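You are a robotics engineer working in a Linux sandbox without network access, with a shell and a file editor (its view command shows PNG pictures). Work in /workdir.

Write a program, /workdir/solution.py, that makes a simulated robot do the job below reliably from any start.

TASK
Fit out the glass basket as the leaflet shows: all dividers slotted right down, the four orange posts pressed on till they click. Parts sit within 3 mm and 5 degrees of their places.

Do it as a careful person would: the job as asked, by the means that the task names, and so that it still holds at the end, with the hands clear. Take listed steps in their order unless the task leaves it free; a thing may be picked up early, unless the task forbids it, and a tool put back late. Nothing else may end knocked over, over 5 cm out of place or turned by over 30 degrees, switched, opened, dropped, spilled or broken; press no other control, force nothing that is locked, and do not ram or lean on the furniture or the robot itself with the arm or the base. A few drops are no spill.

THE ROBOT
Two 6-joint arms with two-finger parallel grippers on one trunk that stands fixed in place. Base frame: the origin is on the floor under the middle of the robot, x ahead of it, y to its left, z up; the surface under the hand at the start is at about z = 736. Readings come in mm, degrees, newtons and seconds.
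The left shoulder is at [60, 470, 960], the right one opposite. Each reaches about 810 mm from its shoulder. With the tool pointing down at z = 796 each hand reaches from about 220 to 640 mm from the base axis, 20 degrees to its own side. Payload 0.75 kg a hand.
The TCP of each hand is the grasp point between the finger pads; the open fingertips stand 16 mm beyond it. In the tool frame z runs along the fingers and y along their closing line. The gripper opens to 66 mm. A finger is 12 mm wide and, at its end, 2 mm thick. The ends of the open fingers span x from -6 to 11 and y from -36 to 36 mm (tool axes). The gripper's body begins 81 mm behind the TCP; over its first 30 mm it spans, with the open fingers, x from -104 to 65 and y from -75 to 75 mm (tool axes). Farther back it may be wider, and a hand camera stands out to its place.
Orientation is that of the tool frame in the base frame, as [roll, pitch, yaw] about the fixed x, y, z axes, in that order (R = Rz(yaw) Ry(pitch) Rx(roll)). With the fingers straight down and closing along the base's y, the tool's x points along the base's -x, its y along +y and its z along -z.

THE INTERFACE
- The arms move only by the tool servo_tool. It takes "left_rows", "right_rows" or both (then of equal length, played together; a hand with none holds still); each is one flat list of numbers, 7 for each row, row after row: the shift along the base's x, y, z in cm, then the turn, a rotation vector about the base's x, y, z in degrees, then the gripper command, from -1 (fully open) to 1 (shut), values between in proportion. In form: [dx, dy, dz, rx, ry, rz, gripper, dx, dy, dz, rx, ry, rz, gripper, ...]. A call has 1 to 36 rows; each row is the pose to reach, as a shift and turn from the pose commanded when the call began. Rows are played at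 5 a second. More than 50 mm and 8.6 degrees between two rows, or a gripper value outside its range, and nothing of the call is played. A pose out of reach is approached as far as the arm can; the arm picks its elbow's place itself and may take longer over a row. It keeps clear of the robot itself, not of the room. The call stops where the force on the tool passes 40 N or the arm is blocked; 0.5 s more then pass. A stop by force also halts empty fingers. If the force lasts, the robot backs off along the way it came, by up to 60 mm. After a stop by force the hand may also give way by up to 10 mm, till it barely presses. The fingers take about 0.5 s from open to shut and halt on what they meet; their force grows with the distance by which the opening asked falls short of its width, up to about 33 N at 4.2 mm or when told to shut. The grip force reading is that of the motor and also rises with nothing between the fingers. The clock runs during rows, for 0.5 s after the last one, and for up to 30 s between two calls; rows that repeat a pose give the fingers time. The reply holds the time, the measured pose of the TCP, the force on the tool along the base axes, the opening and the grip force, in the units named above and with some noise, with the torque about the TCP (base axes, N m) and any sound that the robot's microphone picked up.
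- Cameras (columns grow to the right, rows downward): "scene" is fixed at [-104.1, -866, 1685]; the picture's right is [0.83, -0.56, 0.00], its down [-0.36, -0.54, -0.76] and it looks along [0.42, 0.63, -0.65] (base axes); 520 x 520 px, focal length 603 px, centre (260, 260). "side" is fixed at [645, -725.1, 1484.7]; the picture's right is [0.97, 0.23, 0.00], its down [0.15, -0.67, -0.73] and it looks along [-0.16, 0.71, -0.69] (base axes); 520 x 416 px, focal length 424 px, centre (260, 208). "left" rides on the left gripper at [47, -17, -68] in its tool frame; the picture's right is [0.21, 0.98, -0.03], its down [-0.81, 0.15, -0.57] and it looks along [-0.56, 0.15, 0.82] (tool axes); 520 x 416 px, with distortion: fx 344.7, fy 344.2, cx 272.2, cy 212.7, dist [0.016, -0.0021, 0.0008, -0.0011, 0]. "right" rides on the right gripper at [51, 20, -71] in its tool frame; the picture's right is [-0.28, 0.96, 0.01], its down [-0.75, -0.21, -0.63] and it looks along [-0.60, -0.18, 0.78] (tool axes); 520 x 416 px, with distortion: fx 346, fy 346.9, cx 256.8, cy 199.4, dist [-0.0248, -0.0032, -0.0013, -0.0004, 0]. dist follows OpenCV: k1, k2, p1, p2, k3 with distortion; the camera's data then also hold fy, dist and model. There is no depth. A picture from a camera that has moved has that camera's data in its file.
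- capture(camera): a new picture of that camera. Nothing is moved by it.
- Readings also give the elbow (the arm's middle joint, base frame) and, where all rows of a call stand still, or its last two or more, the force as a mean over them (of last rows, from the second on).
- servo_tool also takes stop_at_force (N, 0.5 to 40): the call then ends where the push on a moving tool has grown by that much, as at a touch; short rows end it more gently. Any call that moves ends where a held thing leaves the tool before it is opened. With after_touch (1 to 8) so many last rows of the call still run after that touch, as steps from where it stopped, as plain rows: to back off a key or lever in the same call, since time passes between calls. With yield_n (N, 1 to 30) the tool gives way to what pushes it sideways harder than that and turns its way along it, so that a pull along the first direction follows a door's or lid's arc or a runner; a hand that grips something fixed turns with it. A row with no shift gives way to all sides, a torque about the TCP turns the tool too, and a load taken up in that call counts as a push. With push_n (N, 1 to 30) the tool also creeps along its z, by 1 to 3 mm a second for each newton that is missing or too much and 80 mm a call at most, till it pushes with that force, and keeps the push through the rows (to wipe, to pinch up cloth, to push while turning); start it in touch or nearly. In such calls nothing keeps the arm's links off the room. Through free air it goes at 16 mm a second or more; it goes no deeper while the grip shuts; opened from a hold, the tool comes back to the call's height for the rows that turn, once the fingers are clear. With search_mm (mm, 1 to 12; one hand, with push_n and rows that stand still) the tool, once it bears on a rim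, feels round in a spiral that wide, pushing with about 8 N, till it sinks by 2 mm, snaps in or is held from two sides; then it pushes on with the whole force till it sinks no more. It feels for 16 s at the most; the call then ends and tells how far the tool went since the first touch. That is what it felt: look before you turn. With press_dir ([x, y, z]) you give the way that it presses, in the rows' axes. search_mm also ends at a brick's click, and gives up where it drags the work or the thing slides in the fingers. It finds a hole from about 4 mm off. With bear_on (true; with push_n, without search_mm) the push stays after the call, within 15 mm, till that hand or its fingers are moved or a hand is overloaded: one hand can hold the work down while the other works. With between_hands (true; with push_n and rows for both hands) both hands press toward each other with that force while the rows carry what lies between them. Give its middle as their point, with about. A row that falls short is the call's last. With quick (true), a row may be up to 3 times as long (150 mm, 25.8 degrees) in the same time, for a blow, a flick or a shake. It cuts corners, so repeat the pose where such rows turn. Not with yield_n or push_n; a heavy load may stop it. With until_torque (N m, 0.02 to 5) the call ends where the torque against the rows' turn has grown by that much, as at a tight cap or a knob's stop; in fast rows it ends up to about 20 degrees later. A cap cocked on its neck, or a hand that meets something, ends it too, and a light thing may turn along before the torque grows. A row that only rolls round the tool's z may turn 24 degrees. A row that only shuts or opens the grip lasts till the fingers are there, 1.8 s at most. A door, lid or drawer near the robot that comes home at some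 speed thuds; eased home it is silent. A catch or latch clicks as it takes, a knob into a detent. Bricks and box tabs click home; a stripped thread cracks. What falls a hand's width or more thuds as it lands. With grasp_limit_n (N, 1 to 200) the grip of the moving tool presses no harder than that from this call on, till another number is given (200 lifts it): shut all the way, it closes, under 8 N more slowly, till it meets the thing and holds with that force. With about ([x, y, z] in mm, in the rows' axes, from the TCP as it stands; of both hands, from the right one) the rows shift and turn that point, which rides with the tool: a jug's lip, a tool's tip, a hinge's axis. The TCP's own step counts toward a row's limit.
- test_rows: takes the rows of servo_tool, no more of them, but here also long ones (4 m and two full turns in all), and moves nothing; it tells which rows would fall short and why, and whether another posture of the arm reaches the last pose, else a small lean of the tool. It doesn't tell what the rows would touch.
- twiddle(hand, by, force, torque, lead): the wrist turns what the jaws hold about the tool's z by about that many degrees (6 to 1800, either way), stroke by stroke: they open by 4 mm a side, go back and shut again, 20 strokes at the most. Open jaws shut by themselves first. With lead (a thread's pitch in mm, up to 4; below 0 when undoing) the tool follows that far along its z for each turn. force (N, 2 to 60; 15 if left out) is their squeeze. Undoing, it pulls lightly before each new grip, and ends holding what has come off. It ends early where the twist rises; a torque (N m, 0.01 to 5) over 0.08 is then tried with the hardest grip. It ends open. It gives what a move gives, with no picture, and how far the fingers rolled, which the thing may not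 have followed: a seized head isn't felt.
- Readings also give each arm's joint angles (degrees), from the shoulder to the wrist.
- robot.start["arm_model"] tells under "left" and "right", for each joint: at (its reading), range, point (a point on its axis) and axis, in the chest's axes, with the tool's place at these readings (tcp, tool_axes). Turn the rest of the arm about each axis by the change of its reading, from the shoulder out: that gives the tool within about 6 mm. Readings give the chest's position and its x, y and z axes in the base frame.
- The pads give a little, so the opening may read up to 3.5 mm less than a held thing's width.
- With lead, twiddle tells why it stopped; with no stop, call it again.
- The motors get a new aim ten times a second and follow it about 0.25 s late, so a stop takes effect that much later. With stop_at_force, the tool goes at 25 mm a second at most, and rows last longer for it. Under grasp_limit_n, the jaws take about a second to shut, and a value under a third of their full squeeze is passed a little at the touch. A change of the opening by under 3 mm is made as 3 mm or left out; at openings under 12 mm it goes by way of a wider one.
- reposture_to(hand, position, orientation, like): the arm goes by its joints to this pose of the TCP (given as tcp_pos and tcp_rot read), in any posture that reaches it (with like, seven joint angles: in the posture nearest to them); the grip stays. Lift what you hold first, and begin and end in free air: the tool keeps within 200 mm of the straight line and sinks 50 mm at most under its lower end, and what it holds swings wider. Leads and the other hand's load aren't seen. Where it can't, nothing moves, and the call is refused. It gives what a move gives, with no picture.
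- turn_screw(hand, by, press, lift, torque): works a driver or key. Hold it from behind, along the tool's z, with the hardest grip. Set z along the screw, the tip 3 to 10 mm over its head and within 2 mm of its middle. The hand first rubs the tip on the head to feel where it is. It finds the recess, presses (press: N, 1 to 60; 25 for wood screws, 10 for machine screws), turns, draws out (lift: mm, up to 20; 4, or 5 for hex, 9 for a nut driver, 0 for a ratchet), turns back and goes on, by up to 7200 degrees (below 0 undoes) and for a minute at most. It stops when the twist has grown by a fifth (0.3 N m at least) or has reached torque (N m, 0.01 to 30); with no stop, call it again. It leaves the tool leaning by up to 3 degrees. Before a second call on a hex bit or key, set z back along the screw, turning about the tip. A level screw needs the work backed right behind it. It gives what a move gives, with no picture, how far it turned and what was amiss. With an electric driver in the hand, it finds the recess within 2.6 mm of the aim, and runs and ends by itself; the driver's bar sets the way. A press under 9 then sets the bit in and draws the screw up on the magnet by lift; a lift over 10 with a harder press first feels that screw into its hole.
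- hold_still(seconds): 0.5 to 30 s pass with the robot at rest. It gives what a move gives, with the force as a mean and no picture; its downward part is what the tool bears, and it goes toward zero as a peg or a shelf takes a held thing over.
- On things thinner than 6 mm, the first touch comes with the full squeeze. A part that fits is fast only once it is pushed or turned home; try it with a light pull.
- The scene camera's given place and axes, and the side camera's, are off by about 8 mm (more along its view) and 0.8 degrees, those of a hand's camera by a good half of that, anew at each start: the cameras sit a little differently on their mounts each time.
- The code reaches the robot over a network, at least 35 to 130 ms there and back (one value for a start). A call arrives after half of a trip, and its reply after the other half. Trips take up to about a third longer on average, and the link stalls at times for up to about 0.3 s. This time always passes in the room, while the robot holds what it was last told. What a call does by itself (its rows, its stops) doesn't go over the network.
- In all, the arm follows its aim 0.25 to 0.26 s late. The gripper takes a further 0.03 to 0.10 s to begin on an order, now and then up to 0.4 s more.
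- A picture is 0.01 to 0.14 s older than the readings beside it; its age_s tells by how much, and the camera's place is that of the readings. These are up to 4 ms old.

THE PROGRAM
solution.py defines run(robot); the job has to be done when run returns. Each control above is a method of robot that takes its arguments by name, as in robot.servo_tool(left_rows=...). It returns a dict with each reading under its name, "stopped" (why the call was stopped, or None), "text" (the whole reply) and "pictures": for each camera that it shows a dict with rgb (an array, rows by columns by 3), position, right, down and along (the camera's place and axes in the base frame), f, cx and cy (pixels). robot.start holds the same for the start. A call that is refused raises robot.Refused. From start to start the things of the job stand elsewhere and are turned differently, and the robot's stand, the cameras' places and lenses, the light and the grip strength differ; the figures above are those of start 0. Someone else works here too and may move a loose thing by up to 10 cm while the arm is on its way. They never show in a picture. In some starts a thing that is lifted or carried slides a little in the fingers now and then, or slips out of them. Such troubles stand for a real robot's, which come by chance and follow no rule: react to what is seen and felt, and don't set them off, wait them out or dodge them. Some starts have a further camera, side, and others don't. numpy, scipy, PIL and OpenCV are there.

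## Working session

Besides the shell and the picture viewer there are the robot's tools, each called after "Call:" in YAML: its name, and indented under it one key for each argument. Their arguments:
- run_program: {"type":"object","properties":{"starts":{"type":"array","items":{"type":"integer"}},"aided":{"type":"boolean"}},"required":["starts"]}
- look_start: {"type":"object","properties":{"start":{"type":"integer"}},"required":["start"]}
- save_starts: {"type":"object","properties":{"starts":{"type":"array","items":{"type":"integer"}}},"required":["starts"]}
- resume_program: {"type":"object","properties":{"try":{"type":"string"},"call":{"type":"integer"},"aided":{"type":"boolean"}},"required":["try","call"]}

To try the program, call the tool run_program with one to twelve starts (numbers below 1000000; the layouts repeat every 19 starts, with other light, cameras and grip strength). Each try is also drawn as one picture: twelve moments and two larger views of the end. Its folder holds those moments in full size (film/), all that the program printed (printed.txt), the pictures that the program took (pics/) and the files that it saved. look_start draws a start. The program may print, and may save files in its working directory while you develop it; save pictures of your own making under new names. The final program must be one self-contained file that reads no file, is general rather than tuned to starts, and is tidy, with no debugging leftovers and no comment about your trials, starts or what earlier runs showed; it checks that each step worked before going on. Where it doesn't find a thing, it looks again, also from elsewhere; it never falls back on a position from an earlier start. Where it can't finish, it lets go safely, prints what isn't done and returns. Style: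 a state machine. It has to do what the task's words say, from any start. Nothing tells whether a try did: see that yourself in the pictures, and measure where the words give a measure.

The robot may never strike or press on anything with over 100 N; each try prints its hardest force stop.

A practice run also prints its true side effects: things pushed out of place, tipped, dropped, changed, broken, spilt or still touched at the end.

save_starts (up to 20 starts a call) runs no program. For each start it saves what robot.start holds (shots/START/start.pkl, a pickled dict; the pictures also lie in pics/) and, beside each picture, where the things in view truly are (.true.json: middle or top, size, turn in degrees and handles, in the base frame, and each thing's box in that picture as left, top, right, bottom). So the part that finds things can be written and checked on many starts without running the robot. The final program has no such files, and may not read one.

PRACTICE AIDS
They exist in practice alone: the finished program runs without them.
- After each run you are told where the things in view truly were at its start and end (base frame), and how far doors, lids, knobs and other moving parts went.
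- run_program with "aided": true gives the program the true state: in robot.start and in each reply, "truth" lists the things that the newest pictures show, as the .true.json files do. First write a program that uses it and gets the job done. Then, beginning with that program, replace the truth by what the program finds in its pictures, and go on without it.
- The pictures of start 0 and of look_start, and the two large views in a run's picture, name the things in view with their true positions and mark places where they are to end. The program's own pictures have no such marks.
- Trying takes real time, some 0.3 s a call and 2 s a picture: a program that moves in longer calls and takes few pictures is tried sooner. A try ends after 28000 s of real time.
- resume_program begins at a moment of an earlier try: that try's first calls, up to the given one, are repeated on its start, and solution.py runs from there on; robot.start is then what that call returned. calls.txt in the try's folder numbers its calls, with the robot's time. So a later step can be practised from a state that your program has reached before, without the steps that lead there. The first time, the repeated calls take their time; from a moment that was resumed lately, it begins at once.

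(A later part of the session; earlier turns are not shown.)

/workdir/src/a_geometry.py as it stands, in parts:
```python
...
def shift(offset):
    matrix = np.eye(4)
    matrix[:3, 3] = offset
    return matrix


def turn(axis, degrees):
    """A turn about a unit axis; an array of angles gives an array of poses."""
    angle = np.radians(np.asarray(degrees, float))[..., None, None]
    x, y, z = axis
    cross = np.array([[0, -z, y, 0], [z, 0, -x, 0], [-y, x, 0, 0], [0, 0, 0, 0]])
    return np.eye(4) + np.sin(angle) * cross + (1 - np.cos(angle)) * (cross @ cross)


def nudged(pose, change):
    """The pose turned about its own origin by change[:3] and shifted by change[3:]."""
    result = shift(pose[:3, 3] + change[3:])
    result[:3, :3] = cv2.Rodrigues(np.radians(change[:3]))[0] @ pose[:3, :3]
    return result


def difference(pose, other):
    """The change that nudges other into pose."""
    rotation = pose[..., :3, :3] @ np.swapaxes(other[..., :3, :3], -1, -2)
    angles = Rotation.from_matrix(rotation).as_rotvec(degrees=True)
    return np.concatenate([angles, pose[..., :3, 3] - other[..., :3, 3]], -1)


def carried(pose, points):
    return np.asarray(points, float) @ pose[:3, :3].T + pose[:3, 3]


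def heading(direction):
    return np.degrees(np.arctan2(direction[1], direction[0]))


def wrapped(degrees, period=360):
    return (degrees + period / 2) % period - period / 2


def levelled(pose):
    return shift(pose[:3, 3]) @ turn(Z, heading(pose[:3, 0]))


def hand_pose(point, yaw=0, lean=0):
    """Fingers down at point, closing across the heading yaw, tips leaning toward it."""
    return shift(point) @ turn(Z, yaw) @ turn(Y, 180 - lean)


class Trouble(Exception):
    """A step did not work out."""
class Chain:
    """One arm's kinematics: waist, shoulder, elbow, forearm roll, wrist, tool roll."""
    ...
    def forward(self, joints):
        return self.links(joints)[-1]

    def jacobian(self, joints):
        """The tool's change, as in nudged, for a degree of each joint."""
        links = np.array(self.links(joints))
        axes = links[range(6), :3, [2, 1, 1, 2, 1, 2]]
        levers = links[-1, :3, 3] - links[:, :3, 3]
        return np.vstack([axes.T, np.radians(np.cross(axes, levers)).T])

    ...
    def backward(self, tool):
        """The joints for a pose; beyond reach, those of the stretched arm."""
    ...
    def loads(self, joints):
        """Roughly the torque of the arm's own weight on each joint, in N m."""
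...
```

```bash
cd /workdir; cat > src/b_picture.py <<'E'
# --------------------------------------------------------------------------
# Pictures, and fitting a thing's edges to them
# --------------------------------------------------------------------------
# An edge sample is four vectors in the thing's frame: its point, the edge's
# direction, the way to its brighter side (or NONE) and the side from which it
# shows (or NONE).  A box is two opposite corners.


def hidden(points, eye, boxes):
    """Which points have one of the boxes between them and the eye."""
    rays = eye - points
    rays[np.abs(rays) < 1e-6] = 1e-6
    first, second = ((boxes[None, :, k] - points[:, None]) / rays[:, None] for k in (0, 1))
    enter, leave = np.minimum(first, second).max(2), np.maximum(first, second).min(2)
    return ((enter < leave) & (enter > 0) & (enter < 1)).any(1)


def sampled(image, pixels):
    return cv2.remap(image, pixels.astype(np.float32), None, cv2.INTER_LINEAR,
                     borderMode=cv2.BORDER_REPLICATE)


def blurred(image, sigma):
    return cv2.GaussianBlur(image, (0, 0), sigma)


class Picture:
    """An undistorted picture with its camera's pose and what stands in its way."""

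    def __init__(self, data):
        self.focal = np.array([data["f"], data.get("fy", data["f"])])
        self.centre = np.array([data["cx"], data["cy"]]) - 0.5
        self.lens = np.eye(3)
        self.lens[:2] = np.c_[np.diag(self.focal), self.centre]
        rgb = np.asarray(data["rgb"], np.float32)
        self.size = np.array(rgb.shape[1::-1])
        maps = cv2.initUndistortRectifyMap(self.lens, np.array(data.get("dist", np.zeros(5))),
                                           None, self.lens, rgb.shape[1::-1], cv2.CV_32FC1)
        rgb = cv2.remap(rgb, *maps, cv2.INTER_CUBIC, borderMode=cv2.BORDER_REPLICATE)
        self.rgb = np.maximum(blurred(rgb, 0.6), 0)
        self.gray = self.rgb.mean(2)
        self.pose = shift(data["position"])
        axes = np.transpose([data["right"], data["down"], data["along"]])
        self.pose[:3, :3] = Rotation.from_matrix(axes).as_matrix()
        self.blockers = []

    @property
    def eye(self):
        return self.pose[:3, 3]

    def project(self, points):
        local = (points - self.eye) @ self.pose[:3, :3]
        return local[..., :2] / np.maximum(local[..., 2:], 1e-3) * self.focal + self.centre

    def shows(self, points, solids=()):
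        """Which points lie in the picture and behind none of the (pose, boxes) given."""
        pixels = self.project(points)
        seen = ((pixels > 7) & (pixels < self.size - 8)).all(1)
        for pose, boxes in [*self.blockers, *solids]:
            back = inverse(pose)
            seen[seen] = ~hidden(carried(back, points[seen]), carried(back, self.eye), boxes)
        return seen

    def plan(self, plane, half, step):
        """The picture laid onto a pose's x-y plane, a mask of what it covers, and the axis."""
        axis = np.arange(-half, half + step / 2, step)
        local = inverse(self.pose) @ plane @ shift([-half, -half, 0])
        warp = self.lens @ (local[:3, [0, 1, 3]] * [step, step, 1])
        detail = step * self.focal[0] / abs(self.eye[2] - plane[2, 3])
        image = cv2.warpPerspective(blurred(self.rgb, 0.25 * detail), warp, (len(axis),) * 2,
                                    flags=cv2.WARP_INVERSE_MAP | cv2.INTER_LINEAR,
                                    borderMode=cv2.BORDER_REPLICATE)
        coarse = np.linspace(-half, half, 100)
        points = np.stack(np.meshgrid(coarse, coarse, [0]), -1).reshape(-1, 3)
        seen = self.shows(carried(plane, points)).reshape(100, 100).astype(np.float32)
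        return image, cv2.resize(seen, image.shape[:2]) > 0.9, axis

    def find_edges(self, pose, edges, span):
        """Each sample's normal, the place of the edge found along it, and a weight."""
        pixels, ahead, bright = (self.project(carried(pose, edges[:, 0] + offset))
                                 for offset in (0, edges[:, 1], edges[:, 2]))
        along = (ahead - pixels) / (norm(ahead - pixels, axis=1, keepdims=True) + 1e-9)
        normal = along[:, ::-1] * [1, -1]
        sign = np.sign(((bright - pixels) * normal).sum(1))[:, None]
        steps = np.arange(-span - 1, span + 1.01, 0.5)
        across = pixels[:, None] + steps[:, None] * normal[:, None]
        profile = sum(sampled(self.rgb, across + k * along[:, None]) for k in (-1, 0, 1)) / 3
        slope = profile[:, 2:] - profile[:, :-2]
        slope = np.where(sign == 0, np.sqrt((slope ** 2).mean(2)), slope.mean(2) * sign)
        before, here, after, steps = slope[:, :-2], slope[:, 1:-1], slope[:, 2:], steps[2:-2]
        peaks = np.where((here >= before) & (here > after), np.maximum(here, 0), 0)
        best = np.arange(len(edges)), (peaks * np.exp(-0.5 * (steps / span) ** 2)).argmax(1)
        curve = np.minimum(before[best] - 2 * here[best] + after[best], -1e-6)
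        offset = steps[best[1]] + np.clip(0.25 * (before[best] - after[best]) / curve, -0.3, 0.3)
        return normal, (pixels * normal).sum(1) + offset, np.clip((peaks[best] - 2) / 4, 0, 1)

    def misses(self, pose, edges, normal, found):
        """How far the samples lie from the edges found, and how nudging the pose moves them."""
        points = carried(pose, edges[:, 0])
        local = (points - self.eye) @ self.pose[:3, :3]
        scaled = normal * self.focal / local[:, 2:]
        rate = np.c_[scaled, -(scaled * local[:, :2]).sum(1) / local[:, 2]] @ self.pose[:3, :3].T
        return (found - (self.project(points) * normal).sum(1),
                np.c_[np.radians(np.cross(points - pose[:3, 3], rate)), rate])

    def agreement(self, pose, edges):
        """From 0 to 1 for each sample: whether the picture has an edge there."""
        if not len(edges):
            return np.zeros(0)
        normal, found, weight = self.find_edges(pose, edges, 2)
        return weight * np.exp(-0.5 * (self.misses(pose, edges, normal, found)[0] / 0.8) ** 2)


def fitted(pose, views, spans, spread=(10, 10, 10, 20, 20, 20), expected=None):
    """The pose that best lays the edges onto each (picture, edges) of views.

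    spans: how far edges are sought, in pixels, round by round.  spread: how far
    the pose may lie from the expected one, about and along its own axes.
    """
    expected = pose if expected is None else expected
    prior = np.kron(np.eye(2), expected[:3, :3].T) / np.array(spread)[:, None]
    prior = prior.T @ prior
    views = [(picture, edges) for picture, edges in views if len(edges)]
    for span in spans:
        finds = [picture.find_edges(pose, edges, span) for picture, edges in views]
        for _ in range(3):
            matrix, pull = prior.copy(), prior @ difference(expected, pose)
            for (picture, edges), (normal, found, weight) in zip(views, finds):
                miss, rate = picture.misses(pose, edges, normal, found)
                weight = weight / (1 + (3 * miss / span) ** 2)
                matrix += rate.T @ (rate * weight[:, None])
                pull += rate.T @ (miss * weight)
            pose = nudged(pose, np.linalg.solve(matrix, pull))
    return pose


E
cat > src/c_basket.py <<'E'
# --------------------------------------------------------------------------
# The basket.  The kit's measures are for scale 1; the scale is measured.
# --------------------------------------------------------------------------

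PITCH, BAR, FLOOR = 17.0, 4.3, 6.0
INNER, OUTER, RIM = 170.8, 177.3, 68.4
BLOCK, BLOCK_TOP = 149.4, 69.0
SLOTS = np.array([-102.0, -34.0, 34.0, 102.0])
PEG, PEG_TOP = 163.3, 84.0


def four_ways(vectors):
    return np.concatenate([np.array(vectors, float) @ turn(Z, 90 * k)[:3, :3].T
                           for k in range(4)])


def scaled_edges(edges, scale):
    return np.array(edges, float) * np.array([scale, 1, 1, 1])[:, None]


def facing(edges, eye):
    return edges[((eye - edges[:, 0]) * edges[:, 3]).sum(1) >= 0]


class Basket:
    """Finds the basket's pose (origin under its middle) in a picture."""

    GRID = four_ways([[[PITCH * i + BAR / 2, PITCH * j, FLOOR], Y, -X, NONE]
                      for i in range(-9, 10) for j in np.arange(-8.5, 9)])
    RIMS = four_ways(
        [edge for y in np.arange(-144.0, 145, 4) for edge in (
            [[INNER, y, RIM], Y, X, NONE],
            [[OUTER, y, RIM + 0.7], Y, NONE, -X],
            [[OUTER, y, RIM], Y, -X, X])]
        + [[[BLOCK, side * y, BLOCK_TOP], Y, X, NONE]
           for y in range(153, 170, 4) for side in (1, -1)])
    BOXES = four_ways([[[INNER + 0.8, -176, 0], [OUTER - 1.5, 176, RIM - 0.6]],
                       [[BLOCK + 0.6, BLOCK + 0.6, 0], [176, 176, RIM - 0.6]],
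                       [[PEG - 7, PEG - 7, 0], [PEG + 7, PEG + 7, PEG_TOP]]]
                      + [[[INNER - 9, y - 7, 0], [INNER, y + 7, RIM - 0.6]] for y in SLOTS])

    def __init__(self, scale):
        self.scale = scale
        self.grid, self.rims = scaled_edges(self.GRID, scale), scaled_edges(self.RIMS, scale)
        self.boxes = self.BOXES * scale

    def in_view(self, picture, pose):
        """The samples of the floor's grid and of the rims that the picture should show."""
        eye = carried(inverse(pose), picture.eye)
        steep = norm(self.grid[:, 0, :2] - eye[:2], axis=1) < 1.7 * eye[2]
        return [edges[picture.shows(carried(pose, edges[:, 0]), [(pose, self.boxes)])]
                for edges in (self.grid[steep], facing(self.rims, eye))]

    def refined(self, picture, pose, spans=(3, 2, 1.5, 1.5)):
        return fitted(pose, [(picture, np.concatenate(self.in_view(picture, pose)))], spans)

    def is_at(self, picture, pose):
        """Whether the grid, and the rims of both directions, are where the pose has them."""
        grid, rims = self.in_view(picture, pose)
        if len(grid) < 40 or len(rims) < 30:
            return False
        lengthwise = np.abs(rims[:, 1, 0]) > 0.5
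        return all(picture.agreement(pose, edges).mean() > 0.5
                   for edges in (grid, rims[lengthwise], rims[~lengthwise]) if len(edges) >= 15)

    def spotted(self, picture, plane):
        """A rough pose: where the plane shows most of a square grid of the floor's pitch."""
        step = 3.0
        image, seen, axis = picture.plan(plane @ shift(FLOOR * Z), 480, step)
        gray = np.log(image.mean(2) + 20)
        detail = np.clip(gray - blurred(gray, 3), -0.3, 0.3) * seen
        x, y = np.meshgrid(axis, axis)
        finds = []
        for yaw in np.arange(-45, 45, 7.5):
            strengths = []
            for dx, dy, _ in turn(Z, yaw)[:3, :2].T:
                wave = detail * np.exp(2j * np.pi * (x * dx + y * dy) / (PITCH * self.scale))
                strengths.append(norm(blurred(np.dstack([wave.real, wave.imag]), 5), axis=2))
            strength = np.minimum(*strengths) ** 2
            total = cv2.blur(strength, (110, 110), borderType=cv2.BORDER_CONSTANT)
            row, column = np.unravel_index(total.argmax(), total.shape)
            weight = strength * (np.hypot(x - axis[column], y - axis[row]) < 230) + 1e-12
            middle = [np.average(x, weights=weight), np.average(y, weights=weight), 0]
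            finds.append((total.max(), yaw, middle))
        _, yaw, middle = max(finds)
        return plane @ shift(middle) @ turn(Z, yaw)

    def squared(self, picture, pose):
        """The pose turned about the camera till its axes run along the picture's edges."""
        gray = blurred(picture.gray, 0.6)
        slopes = np.dstack([cv2.Scharr(gray, -1, 1, 0), cv2.Scharr(gray, -1, 0, 1)])
        grid = carried(pose, self.grid[:, 0])
        pixels = picture.project(grid[picture.shows(grid)]).astype(int)
        near = np.zeros(gray.shape, np.uint8)
        near[pixels[:, 1], pixels[:, 0]] = 1
        outlines = cv2.Canny(np.clip(gray, 0, 255).astype(np.uint8), 20, 50)
        rows, columns = np.nonzero(outlines & cv2.dilate(near, np.ones((41, 41))))
        slopes = slopes[rows, columns]
        lines = np.c_[slopes, -(slopes * np.c_[columns, rows]).sum(1)] @ picture.lens
        lines /= norm(lines, axis=1, keepdims=True) + 1e-9
        camera = inverse(pose) @ picture.pose
        for width in np.repeat([0.15, 0.1, 0.05, 0.03], [3, 5, 8, 8]):
            planes = lines @ camera[:3, :3].T
            axes = np.eye(3)[np.abs(planes).argmin(1)]
            miss, rate = (planes * axes).sum(1), np.cross(planes, axes)
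            weight = norm(slopes, axis=1) * np.exp(-0.5 * (miss / width) ** 2)
            change = np.linalg.solve(rate.T @ (rate * weight[:, None]) + np.eye(3),
                                     rate.T @ (weight * miss))
            camera = nudged(camera, np.r_[-np.degrees(change), NONE])
        return picture.pose @ inverse(camera)

    def on_grid(self, picture, pose):
        """The pose shifted till its grid has the pitch and phase that the picture shows."""
        pitch = PITCH * self.scale
        floor = pose @ shift(FLOOR * self.scale * Z)
        image, seen, axis = picture.plan(floor, 140, 1.0)
        eye = carried(inverse(floor), picture.eye)
        seen &= np.hypot(axis - eye[0], axis[:, None] - eye[1]) < 1.5 * eye[2]
        gray = image.mean(2)
        detail = (gray - cv2.blur(gray, (17, 17))) * seen
        pitches = pitch * np.linspace(0.85, 1.15, 300)
        waves = np.exp(2j * np.pi * axis / pitches[:, None]) @ np.c_[detail.sum(0), detail.sum(1)]
        best = np.abs(waves).prod(1).argmax()
        origin = np.r_[np.angle(waves[best]) / (2 * np.pi) * pitches[best], 0]
        return pose @ shift(eye - (eye - origin) * pitch / pitches[best])

    def sought(self, picture, pose, cells):
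        """The pose, from a guess that is up to so many grid cells off; None if not found."""
        pose = self.on_grid(picture, self.squared(picture, pose))
        pose = fitted(pose, [(picture, self.in_view(picture, pose)[0])], (3, 2, 1.5))

        def merit(option):
            grid, rims = self.in_view(picture, option)
            return ((picture.agreement(option, grid[::3]) - 0.6).sum()
                    + (picture.agreement(option, rims[::2]) - 0.35).sum())

        steps = PITCH * self.scale * np.arange(-cells, cells + 1)
        pose = max((pose @ shift([x, y, 0]) for x in steps for y in steps), key=merit)
        pose = self.refined(picture, pose)
        return pose if self.is_at(picture, pose) else None


E
cat > src/e_arm.py <<'E'
# --------------------------------------------------------------------------
# An arm: its true pose from its readings, and moves that allow for friction
# --------------------------------------------------------------------------

WIDE = 66.0
SAG = np.array([0, 0.21, 0.11, 0.6, 0.6, 0])                # degrees for each N m of own weight
PLAY = np.array([0.13, 0.58, 0.42, 0.12, 0.17, 0.18])       # half the dead band of friction
PLAY_BY_LOAD = np.array([0, 0.085, 0, 0, 0, 0])
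CLEAR_VIEW = 19.0               # the camera sees past the fingers this far off the tool's z
BODY = np.array([[[-35, -75, -200], [35, 75, -81]], [[-115, -30, -150], [0, 30, -81]]])


def hand_boxes(opening, margin):
    """The fingers, as slices that thicken from the tips, and the gripper's body."""
    slices = [[[-8 - 0.3 * back - margin, side * (opening / 2 - margin), 4 - back],
               [12 + 0.3 * back + margin, side * (opening / 2 + 7 + 0.4 * back + margin),
                16 - back + margin]]
              for back in range(0, 72, 12) for side in (1, -1)]
    return np.concatenate([slices, BODY])


class Arm:
    def __init__(self, robot, name):
        self.robot, self.name = robot, name
        self.chain = Chain(robot.start["arm_model"][name], robot.start["chest position"])
        self.side = np.sign(self.chain.shoulder[1])
        self.read(robot.start)
        self.mount = inverse(self.chain.forward(self.joints)) @ Picture(
            robot.start["pictures"][name]).pose
        self.base, self.offsets, self.camera = np.eye(4), np.zeros(6), self.mount
        self.slack, self.trim = np.zeros(6), np.zeros(6)
        self.aim = self.chain.forward(self.order(self.joints, self.slack))
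        self.asked = WIDE
        self.load = None

    def read(self, reply):
        tool = shift(reply[self.name + "_tcp_pos"])
        angles = reply[self.name + "_tcp_rot"]
        tool[:3, :3] = Rotation.from_euler("xyz", angles, degrees=True).as_matrix()
        self.joints = self.chain.backward(tool)
        self.opening = reply[self.name + "_opening"]

    @property
    def tool(self):
        return self.tool_at(self.joints)

    def tool_at(self, joints):
        return self.base @ self.chain.forward(joints + self.offsets)

    def joints_for(self, tool):
        return self.chain.backward(inverse(self.base) @ tool) - self.offsets

    def strain(self, tool):
        """0 for an easy pose; over 1 near full stretch, a joint's end or a straight wrist."""
        wrist = self.chain.wrist(inverse(self.base) @ tool)
        q = self.joints_for(tool)
        return max(0, (norm(wrist) - 530) / 60, (260 - norm(wrist[:2])) / 110, (q[1] - 65) / 12,
                   (32 - q[4]) / 17, (q[4] - 105) / 15, (max(abs(q[[3, 5]])) - 135) / 30)

    def play(self, joints):
        return PLAY + PLAY_BY_LOAD * np.abs(self.chain.loads(joints))

    def order(self, joints, slack):
        """The joints to command so that the arm comes to rest at these."""
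        return joints - SAG * self.chain.loads(joints) + slack * self.play(joints) + self.trim

    def send(self, aims, **options):
        """Play commanded poses; gives the last reply."""
        grip = 1 - 2 * self.asked / WIDE
        dense = []
        for before, aim in zip([self.aim, *aims], aims):
            change = difference(aim, before)
            count = int(max(norm(change[:3]) / 8, norm(change[3:]) / 48)) + 1
            dense += [nudged(before, change * (k + 1) / count) for k in range(count)]
        for first in range(0, len(dense), 36):
            part = dense[first:first + 36]
            change = difference(np.array(part), self.aim)
            rows = np.c_[change[:, 3:] / 10, change[:, :3], np.full(len(part), grip)]
            reply = self.robot.servo_tool(**{self.name + "_rows": rows.ravel().tolist()}, **options)
            self.read(reply)
            self.aim = part[-1]
            if reply["stopped"] or any("out of reach" in key for key in reply):
                self.slack, self.trim = np.zeros(6), np.zeros(6)
                self.aim = self.chain.forward(self.order(self.joints, self.slack))
                raise Trouble(f"the {self.name} arm stopped short")
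        return reply

    def follow(self, path, free=True, **options):
        """Move through joint positions; in free air, learn from where the arm ends."""
        start, slack, aims = self.joints, self.slack, []
        for before, joints in zip([start, *path], path):
            slack = np.clip(slack + (joints - before) / 0.06, -1, 1)
            aims.append(self.chain.forward(self.order(joints, slack)))
        reply = self.send(aims, **options)
        play = self.play(self.joints)
        lag = wrapped(self.chain.backward(self.aim) - self.order(self.joints, 0))
        sliding = slack * (self.joints - start) > 0.15
        self.slack = np.where(sliding, slack, np.clip(lag / play, -1, 1))
        if free:
            self.trim = self.trim + 0.75 * (lag - self.slack * play)
        return reply

    def slide(self, target, step=20.0, free=True, **options):
        """Move the tool in a straight line, by about step mm a row."""
        start = self.tool
        change = difference(target, start)
        count = int(max(norm(change[:3]) / 5, norm(change[3:]) / step)) + 1
        return self.follow([self.joints_for(nudged(start, change * (k + 1) / count))
                            for k in range(count)], free, **options)

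    def lowest(self, tool):
        points = [[0, 0, 16], [65, 0, -81], [-104, 0, -81]]
        if self.load is not None:
            points += list(carried(self.load.in_hand, self.load.corners))
        return carried(tool, points)[:, 2].min()

    def swing(self, target):
        """Move joint by joint, sinking no lower on the way than at the lower end."""
        start, end = self.joints, self.joints_for(target)
        floor = min(self.lowest(self.tool), self.lowest(target))
        change = difference(target, self.tool)
        count = int(max(norm(change[:3]) / 5.5, norm(change[3:]) / 28,
                        np.abs(end - start).max() / 7)) + 2
        path = []
        for t in np.arange(1, count + 1) / count:
            tool = self.tool_at(start + (end - start) * (t - 0.08 * np.sin(2 * np.pi * t)))
            path.append(self.joints_for(shift(max(0, floor - self.lowest(tool)) * Z) @ tool))
        self.follow(path + [end])

    def settle(self, target, within=1.0, height=2.5, lever=100.0, tries=8):
        """Correct the pose in small steps; lever is the mm that a radian of error counts."""
        weights = np.r_[np.full(3, np.radians(lever)), 1, 1, within / height]
        for _ in range(tries):
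            miss = difference(target, self.tool) * weights
            if norm(miss) < within:
                return True
            rates = self.chain.jacobian(self.joints + self.offsets) * weights[:, None]
            damping = np.diag([0.3, 6, 0.3, 0.1, 0.1, 0.1])
            self.follow([self.joints + np.linalg.solve(rates.T @ rates + damping, rates.T @ miss)])
        return norm(difference(target, self.tool) * weights) < within

    def set_fingers(self, opening, rows=3):
        self.asked = opening
        return self.send([self.aim] * rows)

    def viewpoint(self, eye, target, spin=0, yaw=None):
        """A tool pose that looks at target from eye, or from as near to eye as it can."""
        home = self.chain.shoulder + [220, -160 * self.side, 0]
        options = []
        for part in np.linspace(0, 1, 21):
            place = eye + part * (home - eye) * [1, 1, 0]
            toward = heading(target - place) if yaw is None else yaw
            x, y, z = carried(turn(Z, -toward), target - place)
            tool = (shift(place) @ turn(Z, toward) @ turn(X, heading([-z, y]))
                    @ turn(Y, 180 - heading([np.hypot(y, z), x])) @ turn(Z, spin)
                    @ turn(Y, CLEAR_VIEW) @ shift(-self.camera[:3, 3]))
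            if self.strain(tool) < 0.85:
                return tool
            options.append(tool)
        return min(options, key=self.strain)

    def blockers(self):
        hand = [(self.tool, hand_boxes(self.opening, 1.5))]
        if self.load is not None:
            hand.append((self.tool @ self.load.in_hand, self.load.boxes))
        return hand

    def photograph(self):
        picture = Picture(self.robot.capture(camera=self.name)["pictures"][self.name])
        picture.joints = self.joints = self.chain.backward(picture.pose @ inverse(self.mount))
        picture.pose = self.tool @ self.camera
        picture.blockers = self.blockers()
        return picture


def calibrate(arms, sights, basket, scale):
    """Fit each arm's joint offsets, foot and camera mount to its sights of the basket.

    A sight is (arm, joints, the camera's pose in the basket's frame at scale 1).
    Gives the basket's pose, the kit's scale and each sight's miss in mm.
    """
    spread = np.r_[0.5, 0.5, 0.5, 6, 6, 6, 1, 0.5, 0.5, 2.5, 2.5, 2.5, 0.3, 0.3, 0.3, 3, 3, 6]
    groups = [[k for k, sight in enumerate(sights) if sight[0] is arm] for arm in arms]
    joints, cameras = (np.array([sight[k] for sight in sights]) for k in (1, 2))

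    def adopt(values):
        for arm, own in zip(arms, values[5:].reshape(len(arms), -1) * spread):
            arm.base = nudged(shift(arm.chain.shoulder), own[:6]) @ shift(-arm.chain.shoulder)
            arm.offsets = own[6:12]
            arm.camera = arm.mount @ nudged(np.eye(4), own[12:])
        return (nudged(levelled(basket), np.r_[0, 0, values[:4] * [10, 50, 50, 50]]),
                scale * (1 + 0.05 * values[4]))

    def misses(values):
        pose, size = adopt(values)
        seen = cameras.copy()
        seen[:, :3, 3] *= size
        result = np.zeros((len(sights), 6))
        for arm, group in zip(arms, groups):
            if group:
                result[group] = difference(arm.tool_at(joints[group]) @ arm.camera,
                                           pose @ seen[group])
        return result * [6, 6, 6, 1, 1, 1]

    def errors(values):
        miss = misses(values) / 0.35
        return np.r_[(miss / (1 + (miss ** 2).sum(1, keepdims=True) / 25) ** 0.35).ravel(), values]

    values = least_squares(errors, np.zeros(5 + len(arms) * len(spread)), max_nfev=40).x
    return *adopt(values), norm(misses(values), axis=1)


E
cat > dev/rec.py <<'E'


# ---- development recorder ----
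import pickle as _pk, time as _time, traceback as _tb
np.set_printoptions(precision=2,suppress=True,linewidth=220)
_NOTES=[];_LOG=[]
def note(*a):
    _NOTES.append(f'[{len(_LOG)}] '+' '.join(f'{x:.2f}' if isinstance(x,float) else str(x) for x in a))
_KEPT=[]
def keep(tag,**kw): _KEPT.append((len(_LOG),tag,kw))
class _Rec:
    def __init__(s,r): s.r=r;s.start=r.start;s.Refused=r.Refused;s.truth=r.start.get('truth')
    def __getattr__(s,name):
        def f(**kw):
            o=getattr(s.r,name)(**kw);d=dict(o);s.truth=o.get('truth')
            d['pictures']={c:dict(p,rgb=cv2.imencode('.png',p['rgb'])[1]) for c,p in o.get('pictures',{}).items()}
            _LOG.append((name,kw,d));return o
        return f
_run=run
def run(robot):
    t=_time.time()
    try: _run(_Rec(robot))
    except BaseException:
        note(_tb.format_exc());print(_tb.format_exc()[-700:])
    finally:
        note('real',_time.time()-t,'cpu',_time.process_time())
        open('notes.txt','w').write('\n'.join(_NOTES)+'\n')
        _pk.dump((robot.start,_LOG,_KEPT),open('log.pkl','wb'))
E
cat > dev/x1.py <<'E'
def calib(robot):
    arms=[Arm(robot,n) for n in('left','right')]
    basket=Basket(0.97);pose=None;sights=[]
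    plane=shift([480,0,738])
    for arm in arms: arm.swing(arm.viewpoint(np.array([280,230*arm.side,1180]),plane[:3,3]))
    for arm in arms:
        pic=arm.photograph();g=basket.spotted(pic,plane);p=basket.sought(pic,g,4)
        note('first',g[:3,3],None if p is None else p[:3,3])
        if p is not None:
            cam=inverse(p)@pic.pose;cam[:3,3]/=basket.scale;sights.append((arm,pic.joints,cam));pose=p
    pose,sc,m=calibrate(arms,sights,pose,basket.scale);basket=Basket(sc)
    V=[(-60,300,330,0,30,-35),(-120,250,240,-10,30,35),(-90,90,360,-30,30,-50),(-100,100,250,-40,60,0),(-110,110,350,-20,20,50),(-250,60,250,-20,20,-35),(-290,40,340,-30,0,30),(-220,220,300,-20,20,0)]
    for arm in arms:
        for x,y,z,tx,ty,spin in V:
            T=arm.viewpoint(pose[:3,3]+[x,y*arm.side,z],pose[:3,3]+[tx,ty*arm.side,0],spin*arm.side)
            arm.swing(T);pic=arm.photograph();p=basket.sought(pic,pose,1)
            note(arm.name,'strain',arm.strain(T),arm.joints,'err',difference(arm.tool,T),'seen',None if p is None else difference(p,pose))
            if p is None: continue
            cam=inverse(p)@pic.pose;cam[:3,3]/=basket.scale;sights.append((arm,pic.joints,cam))
            pose,sc,m=calibrate(arms,sights,pose,basket.scale);basket=Basket(sc)
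        arm.swing(arm.viewpoint(np.array([250,330*arm.side,1100]),pose[:3,3]))
    note('cal',pose[:3,3],heading(pose[:3,0]),sc*354.6,m)
    for a in arms: note(a.offsets,difference(a.camera,a.mount),difference(a.base@shift(a.chain.shoulder),shift(a.chain.shoulder)))
    return arms,basket,pose
def shot(arm,tag):
    pic=arm.photograph();keep(tag,pose=pic.pose,tool=arm.tool,opening=arm.opening);return pic
def run(robot):
    arms,basket,pose=calib(robot);keep('basket',pose=pose,scale=basket.scale);k=basket.scale;z0=pose[2,3]
    for arm,other in(arms,arms[::-1]):
        c=np.array([480,pose[1,3]+335*arm.side,z0+60])
        for dy in(-70,70):
            arm.swing(arm.viewpoint(c+[-60,dy,400],c,yaw=0));shot(arm,'tray')
        tr=[t for t in robot.truth if (t['centre'][1]-pose[1,3])*arm.side>200]
        ds=sorted([t for t in tr if 'divider' in t['name']],key=lambda t:t['centre'][1]*arm.side)
        d=ds[0];D=shift([*d['centre'][:2],z0+65*k])@turn(Z,wrapped(d['yaw'],180))
        for e,t in(([-60,-150*arm.side,170],[-60,0,-30]),([-120,-60*arm.side,200],[-110,0,-30]),([-120,60*arm.side,200],[-110,0,-30])):
            arm.swing(arm.viewpoint(carried(D,e),carried(D,t),yaw=heading(D[:3,0])));shot(arm,'near')
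        G=D@hand_pose([-65,0,-6],0,15)
        arm.asked=30;arm.swing(shift(40*Z)@G);arm.settle(shift(40*Z)@G);shot(arm,'above')
        arm.slide(G,10);note('at',difference(arm.tool,G));arm.settle(G);note('at',difference(arm.tool,G));shot(arm,'at')
        arm.set_fingers(0,5);note('shut',arm.opening,difference(arm.tool,G));shot(arm,'shut');H=inverse(arm.tool)@D
        arm.slide(shift(140*Z)@G,10);shot(arm,'lifted')
        S=pose@(shift([0,102*k*arm.side,150]) if arm.side>0 else shift([-102*k,0,150])@turn(Z,90))
        other.swing(other.viewpoint(S[:3,3]+[-220,260*other.side,180],S[:3,3]-60*Z))
        T=S@inverse(H);note('strain',arm.strain(T));arm.swing(shift(30*Z)@T);arm.slide(T)
        for i in range(6):
            ok=arm.settle(T,tries=1,within=0.3,height=1);note('settle',difference(arm.tool,T))
        shot(arm,'hover');shot(other,'watch')
        for e in([-30,200*other.side,60],[-150,230*other.side,120]) if arm.side>0 else ([-200,100,60],[-180,200,120]):
            other.swing(other.viewpoint(S[:3,3]+e,S[:3,3]-30*Z));shot(other,'face')
        other.swing(other.viewpoint(np.array([250,330*other.side,1100]),pose[:3,3]))
        arm.swing(shift(140*Z)@G);arm.slide(shift(30*Z)@G);arm.settle(shift(30*Z)@G);arm.slide(shift(2*Z)@G,5);arm.set_fingers(30);arm.slide(shift(80*Z)@G)
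        p=min([t for t in tr if 'post' in t['name']],key=lambda t:t['centre'][0]);p=np.array([*p['centre'][:2],z0+40]);arm.asked=66
        for e in([-80,0,160],[-10,0,170]):
            arm.swing(arm.viewpoint(p+D[:3,:3]@e,p,yaw=heading(D[:3,0])));shot(arm,'post')
        arm.swing(arm.viewpoint(np.array([250,330*arm.side,1100]),pose[:3,3]))
E
cat src/a_*.py src/b_*.py src/c_*.py src/e_*.py dev/x1.py dev/rec.py > solution.py
cat > t6.py <<'E'
import pickle,json,time
from solution import *
for s in range(19):
    d=pickle.load(open(f'shots/{s}/start.pkl','rb'));b=[x for x in json.load(open(f'shots/{s}/pics/000_scene.true.json'))['things'] if 'basket' in x['name']][0]
    o=[];t=time.time()
    for c in('left','right'):
        class R: start=d
        a=Arm(R,c);p=Picture(d['pictures'][c]);p.blockers=a.blockers();B=Basket(.97);g=B.spotted(p,shift([480,0,738]));f=B.sought(p,g,4)
        o+=[(g[:2,3]-b['centre'][:2]).round(),None if f is None else (f[:2,3]-b['centre'][:2]).round()]
    print(s,*o,round(time.time()-t,1))
E
python3 t6.py
```

```text
0 [-25.  71.] [-13.   4.] [ -79. -125.] None 1.8
1 [15. 90.] None [-12. -68.] None 2.0
2 [-31.  56.] None [-30. -42.] None 1.8
3 [14. 82.] None [-31. -86.] [  8. -34.] 1.9
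4 [16. 57.] None [ 23. -42.] None 1.4
5 [-36.   3.] [ -7. -18.] [ -22. -126.] None 1.6
6 [55. 51.] [6. 7.] [ 55. -79.] None 1.6
7 [ 9. 21.] [13. -4.] [ 18. -89.] None 1.6
8 [ 1. 78.] None [-39. -90.] [1. 7.] 1.4
9 [96. 70.] None [  33. -125.] None 1.6
10 [-48.  47.] [-39. -20.] [-31. -89.] None 1.7
11 [-68.  44.] None [-82. -27.] [-23.  28.] 1.4
12 [10. 80.] None [  21. -115.] None 1.7
13 [-50. 104.] None [ -8. -49.] [-13.   7.] 1.6
14 [-17. 106.] None [-38. -41.] None 1.9
15 [-6. 18.] [-19. -12.] [ -75. -104.] None 1.4
16 [-7. 76.] [-4.  1.] [ -50. -109.] None 1.6
17 [ 7. 65.] None [ 26. -88.] None 1.9
18 [-21.  -6.] [ -1. -10.] [ -1. -47.] None 1.9
```

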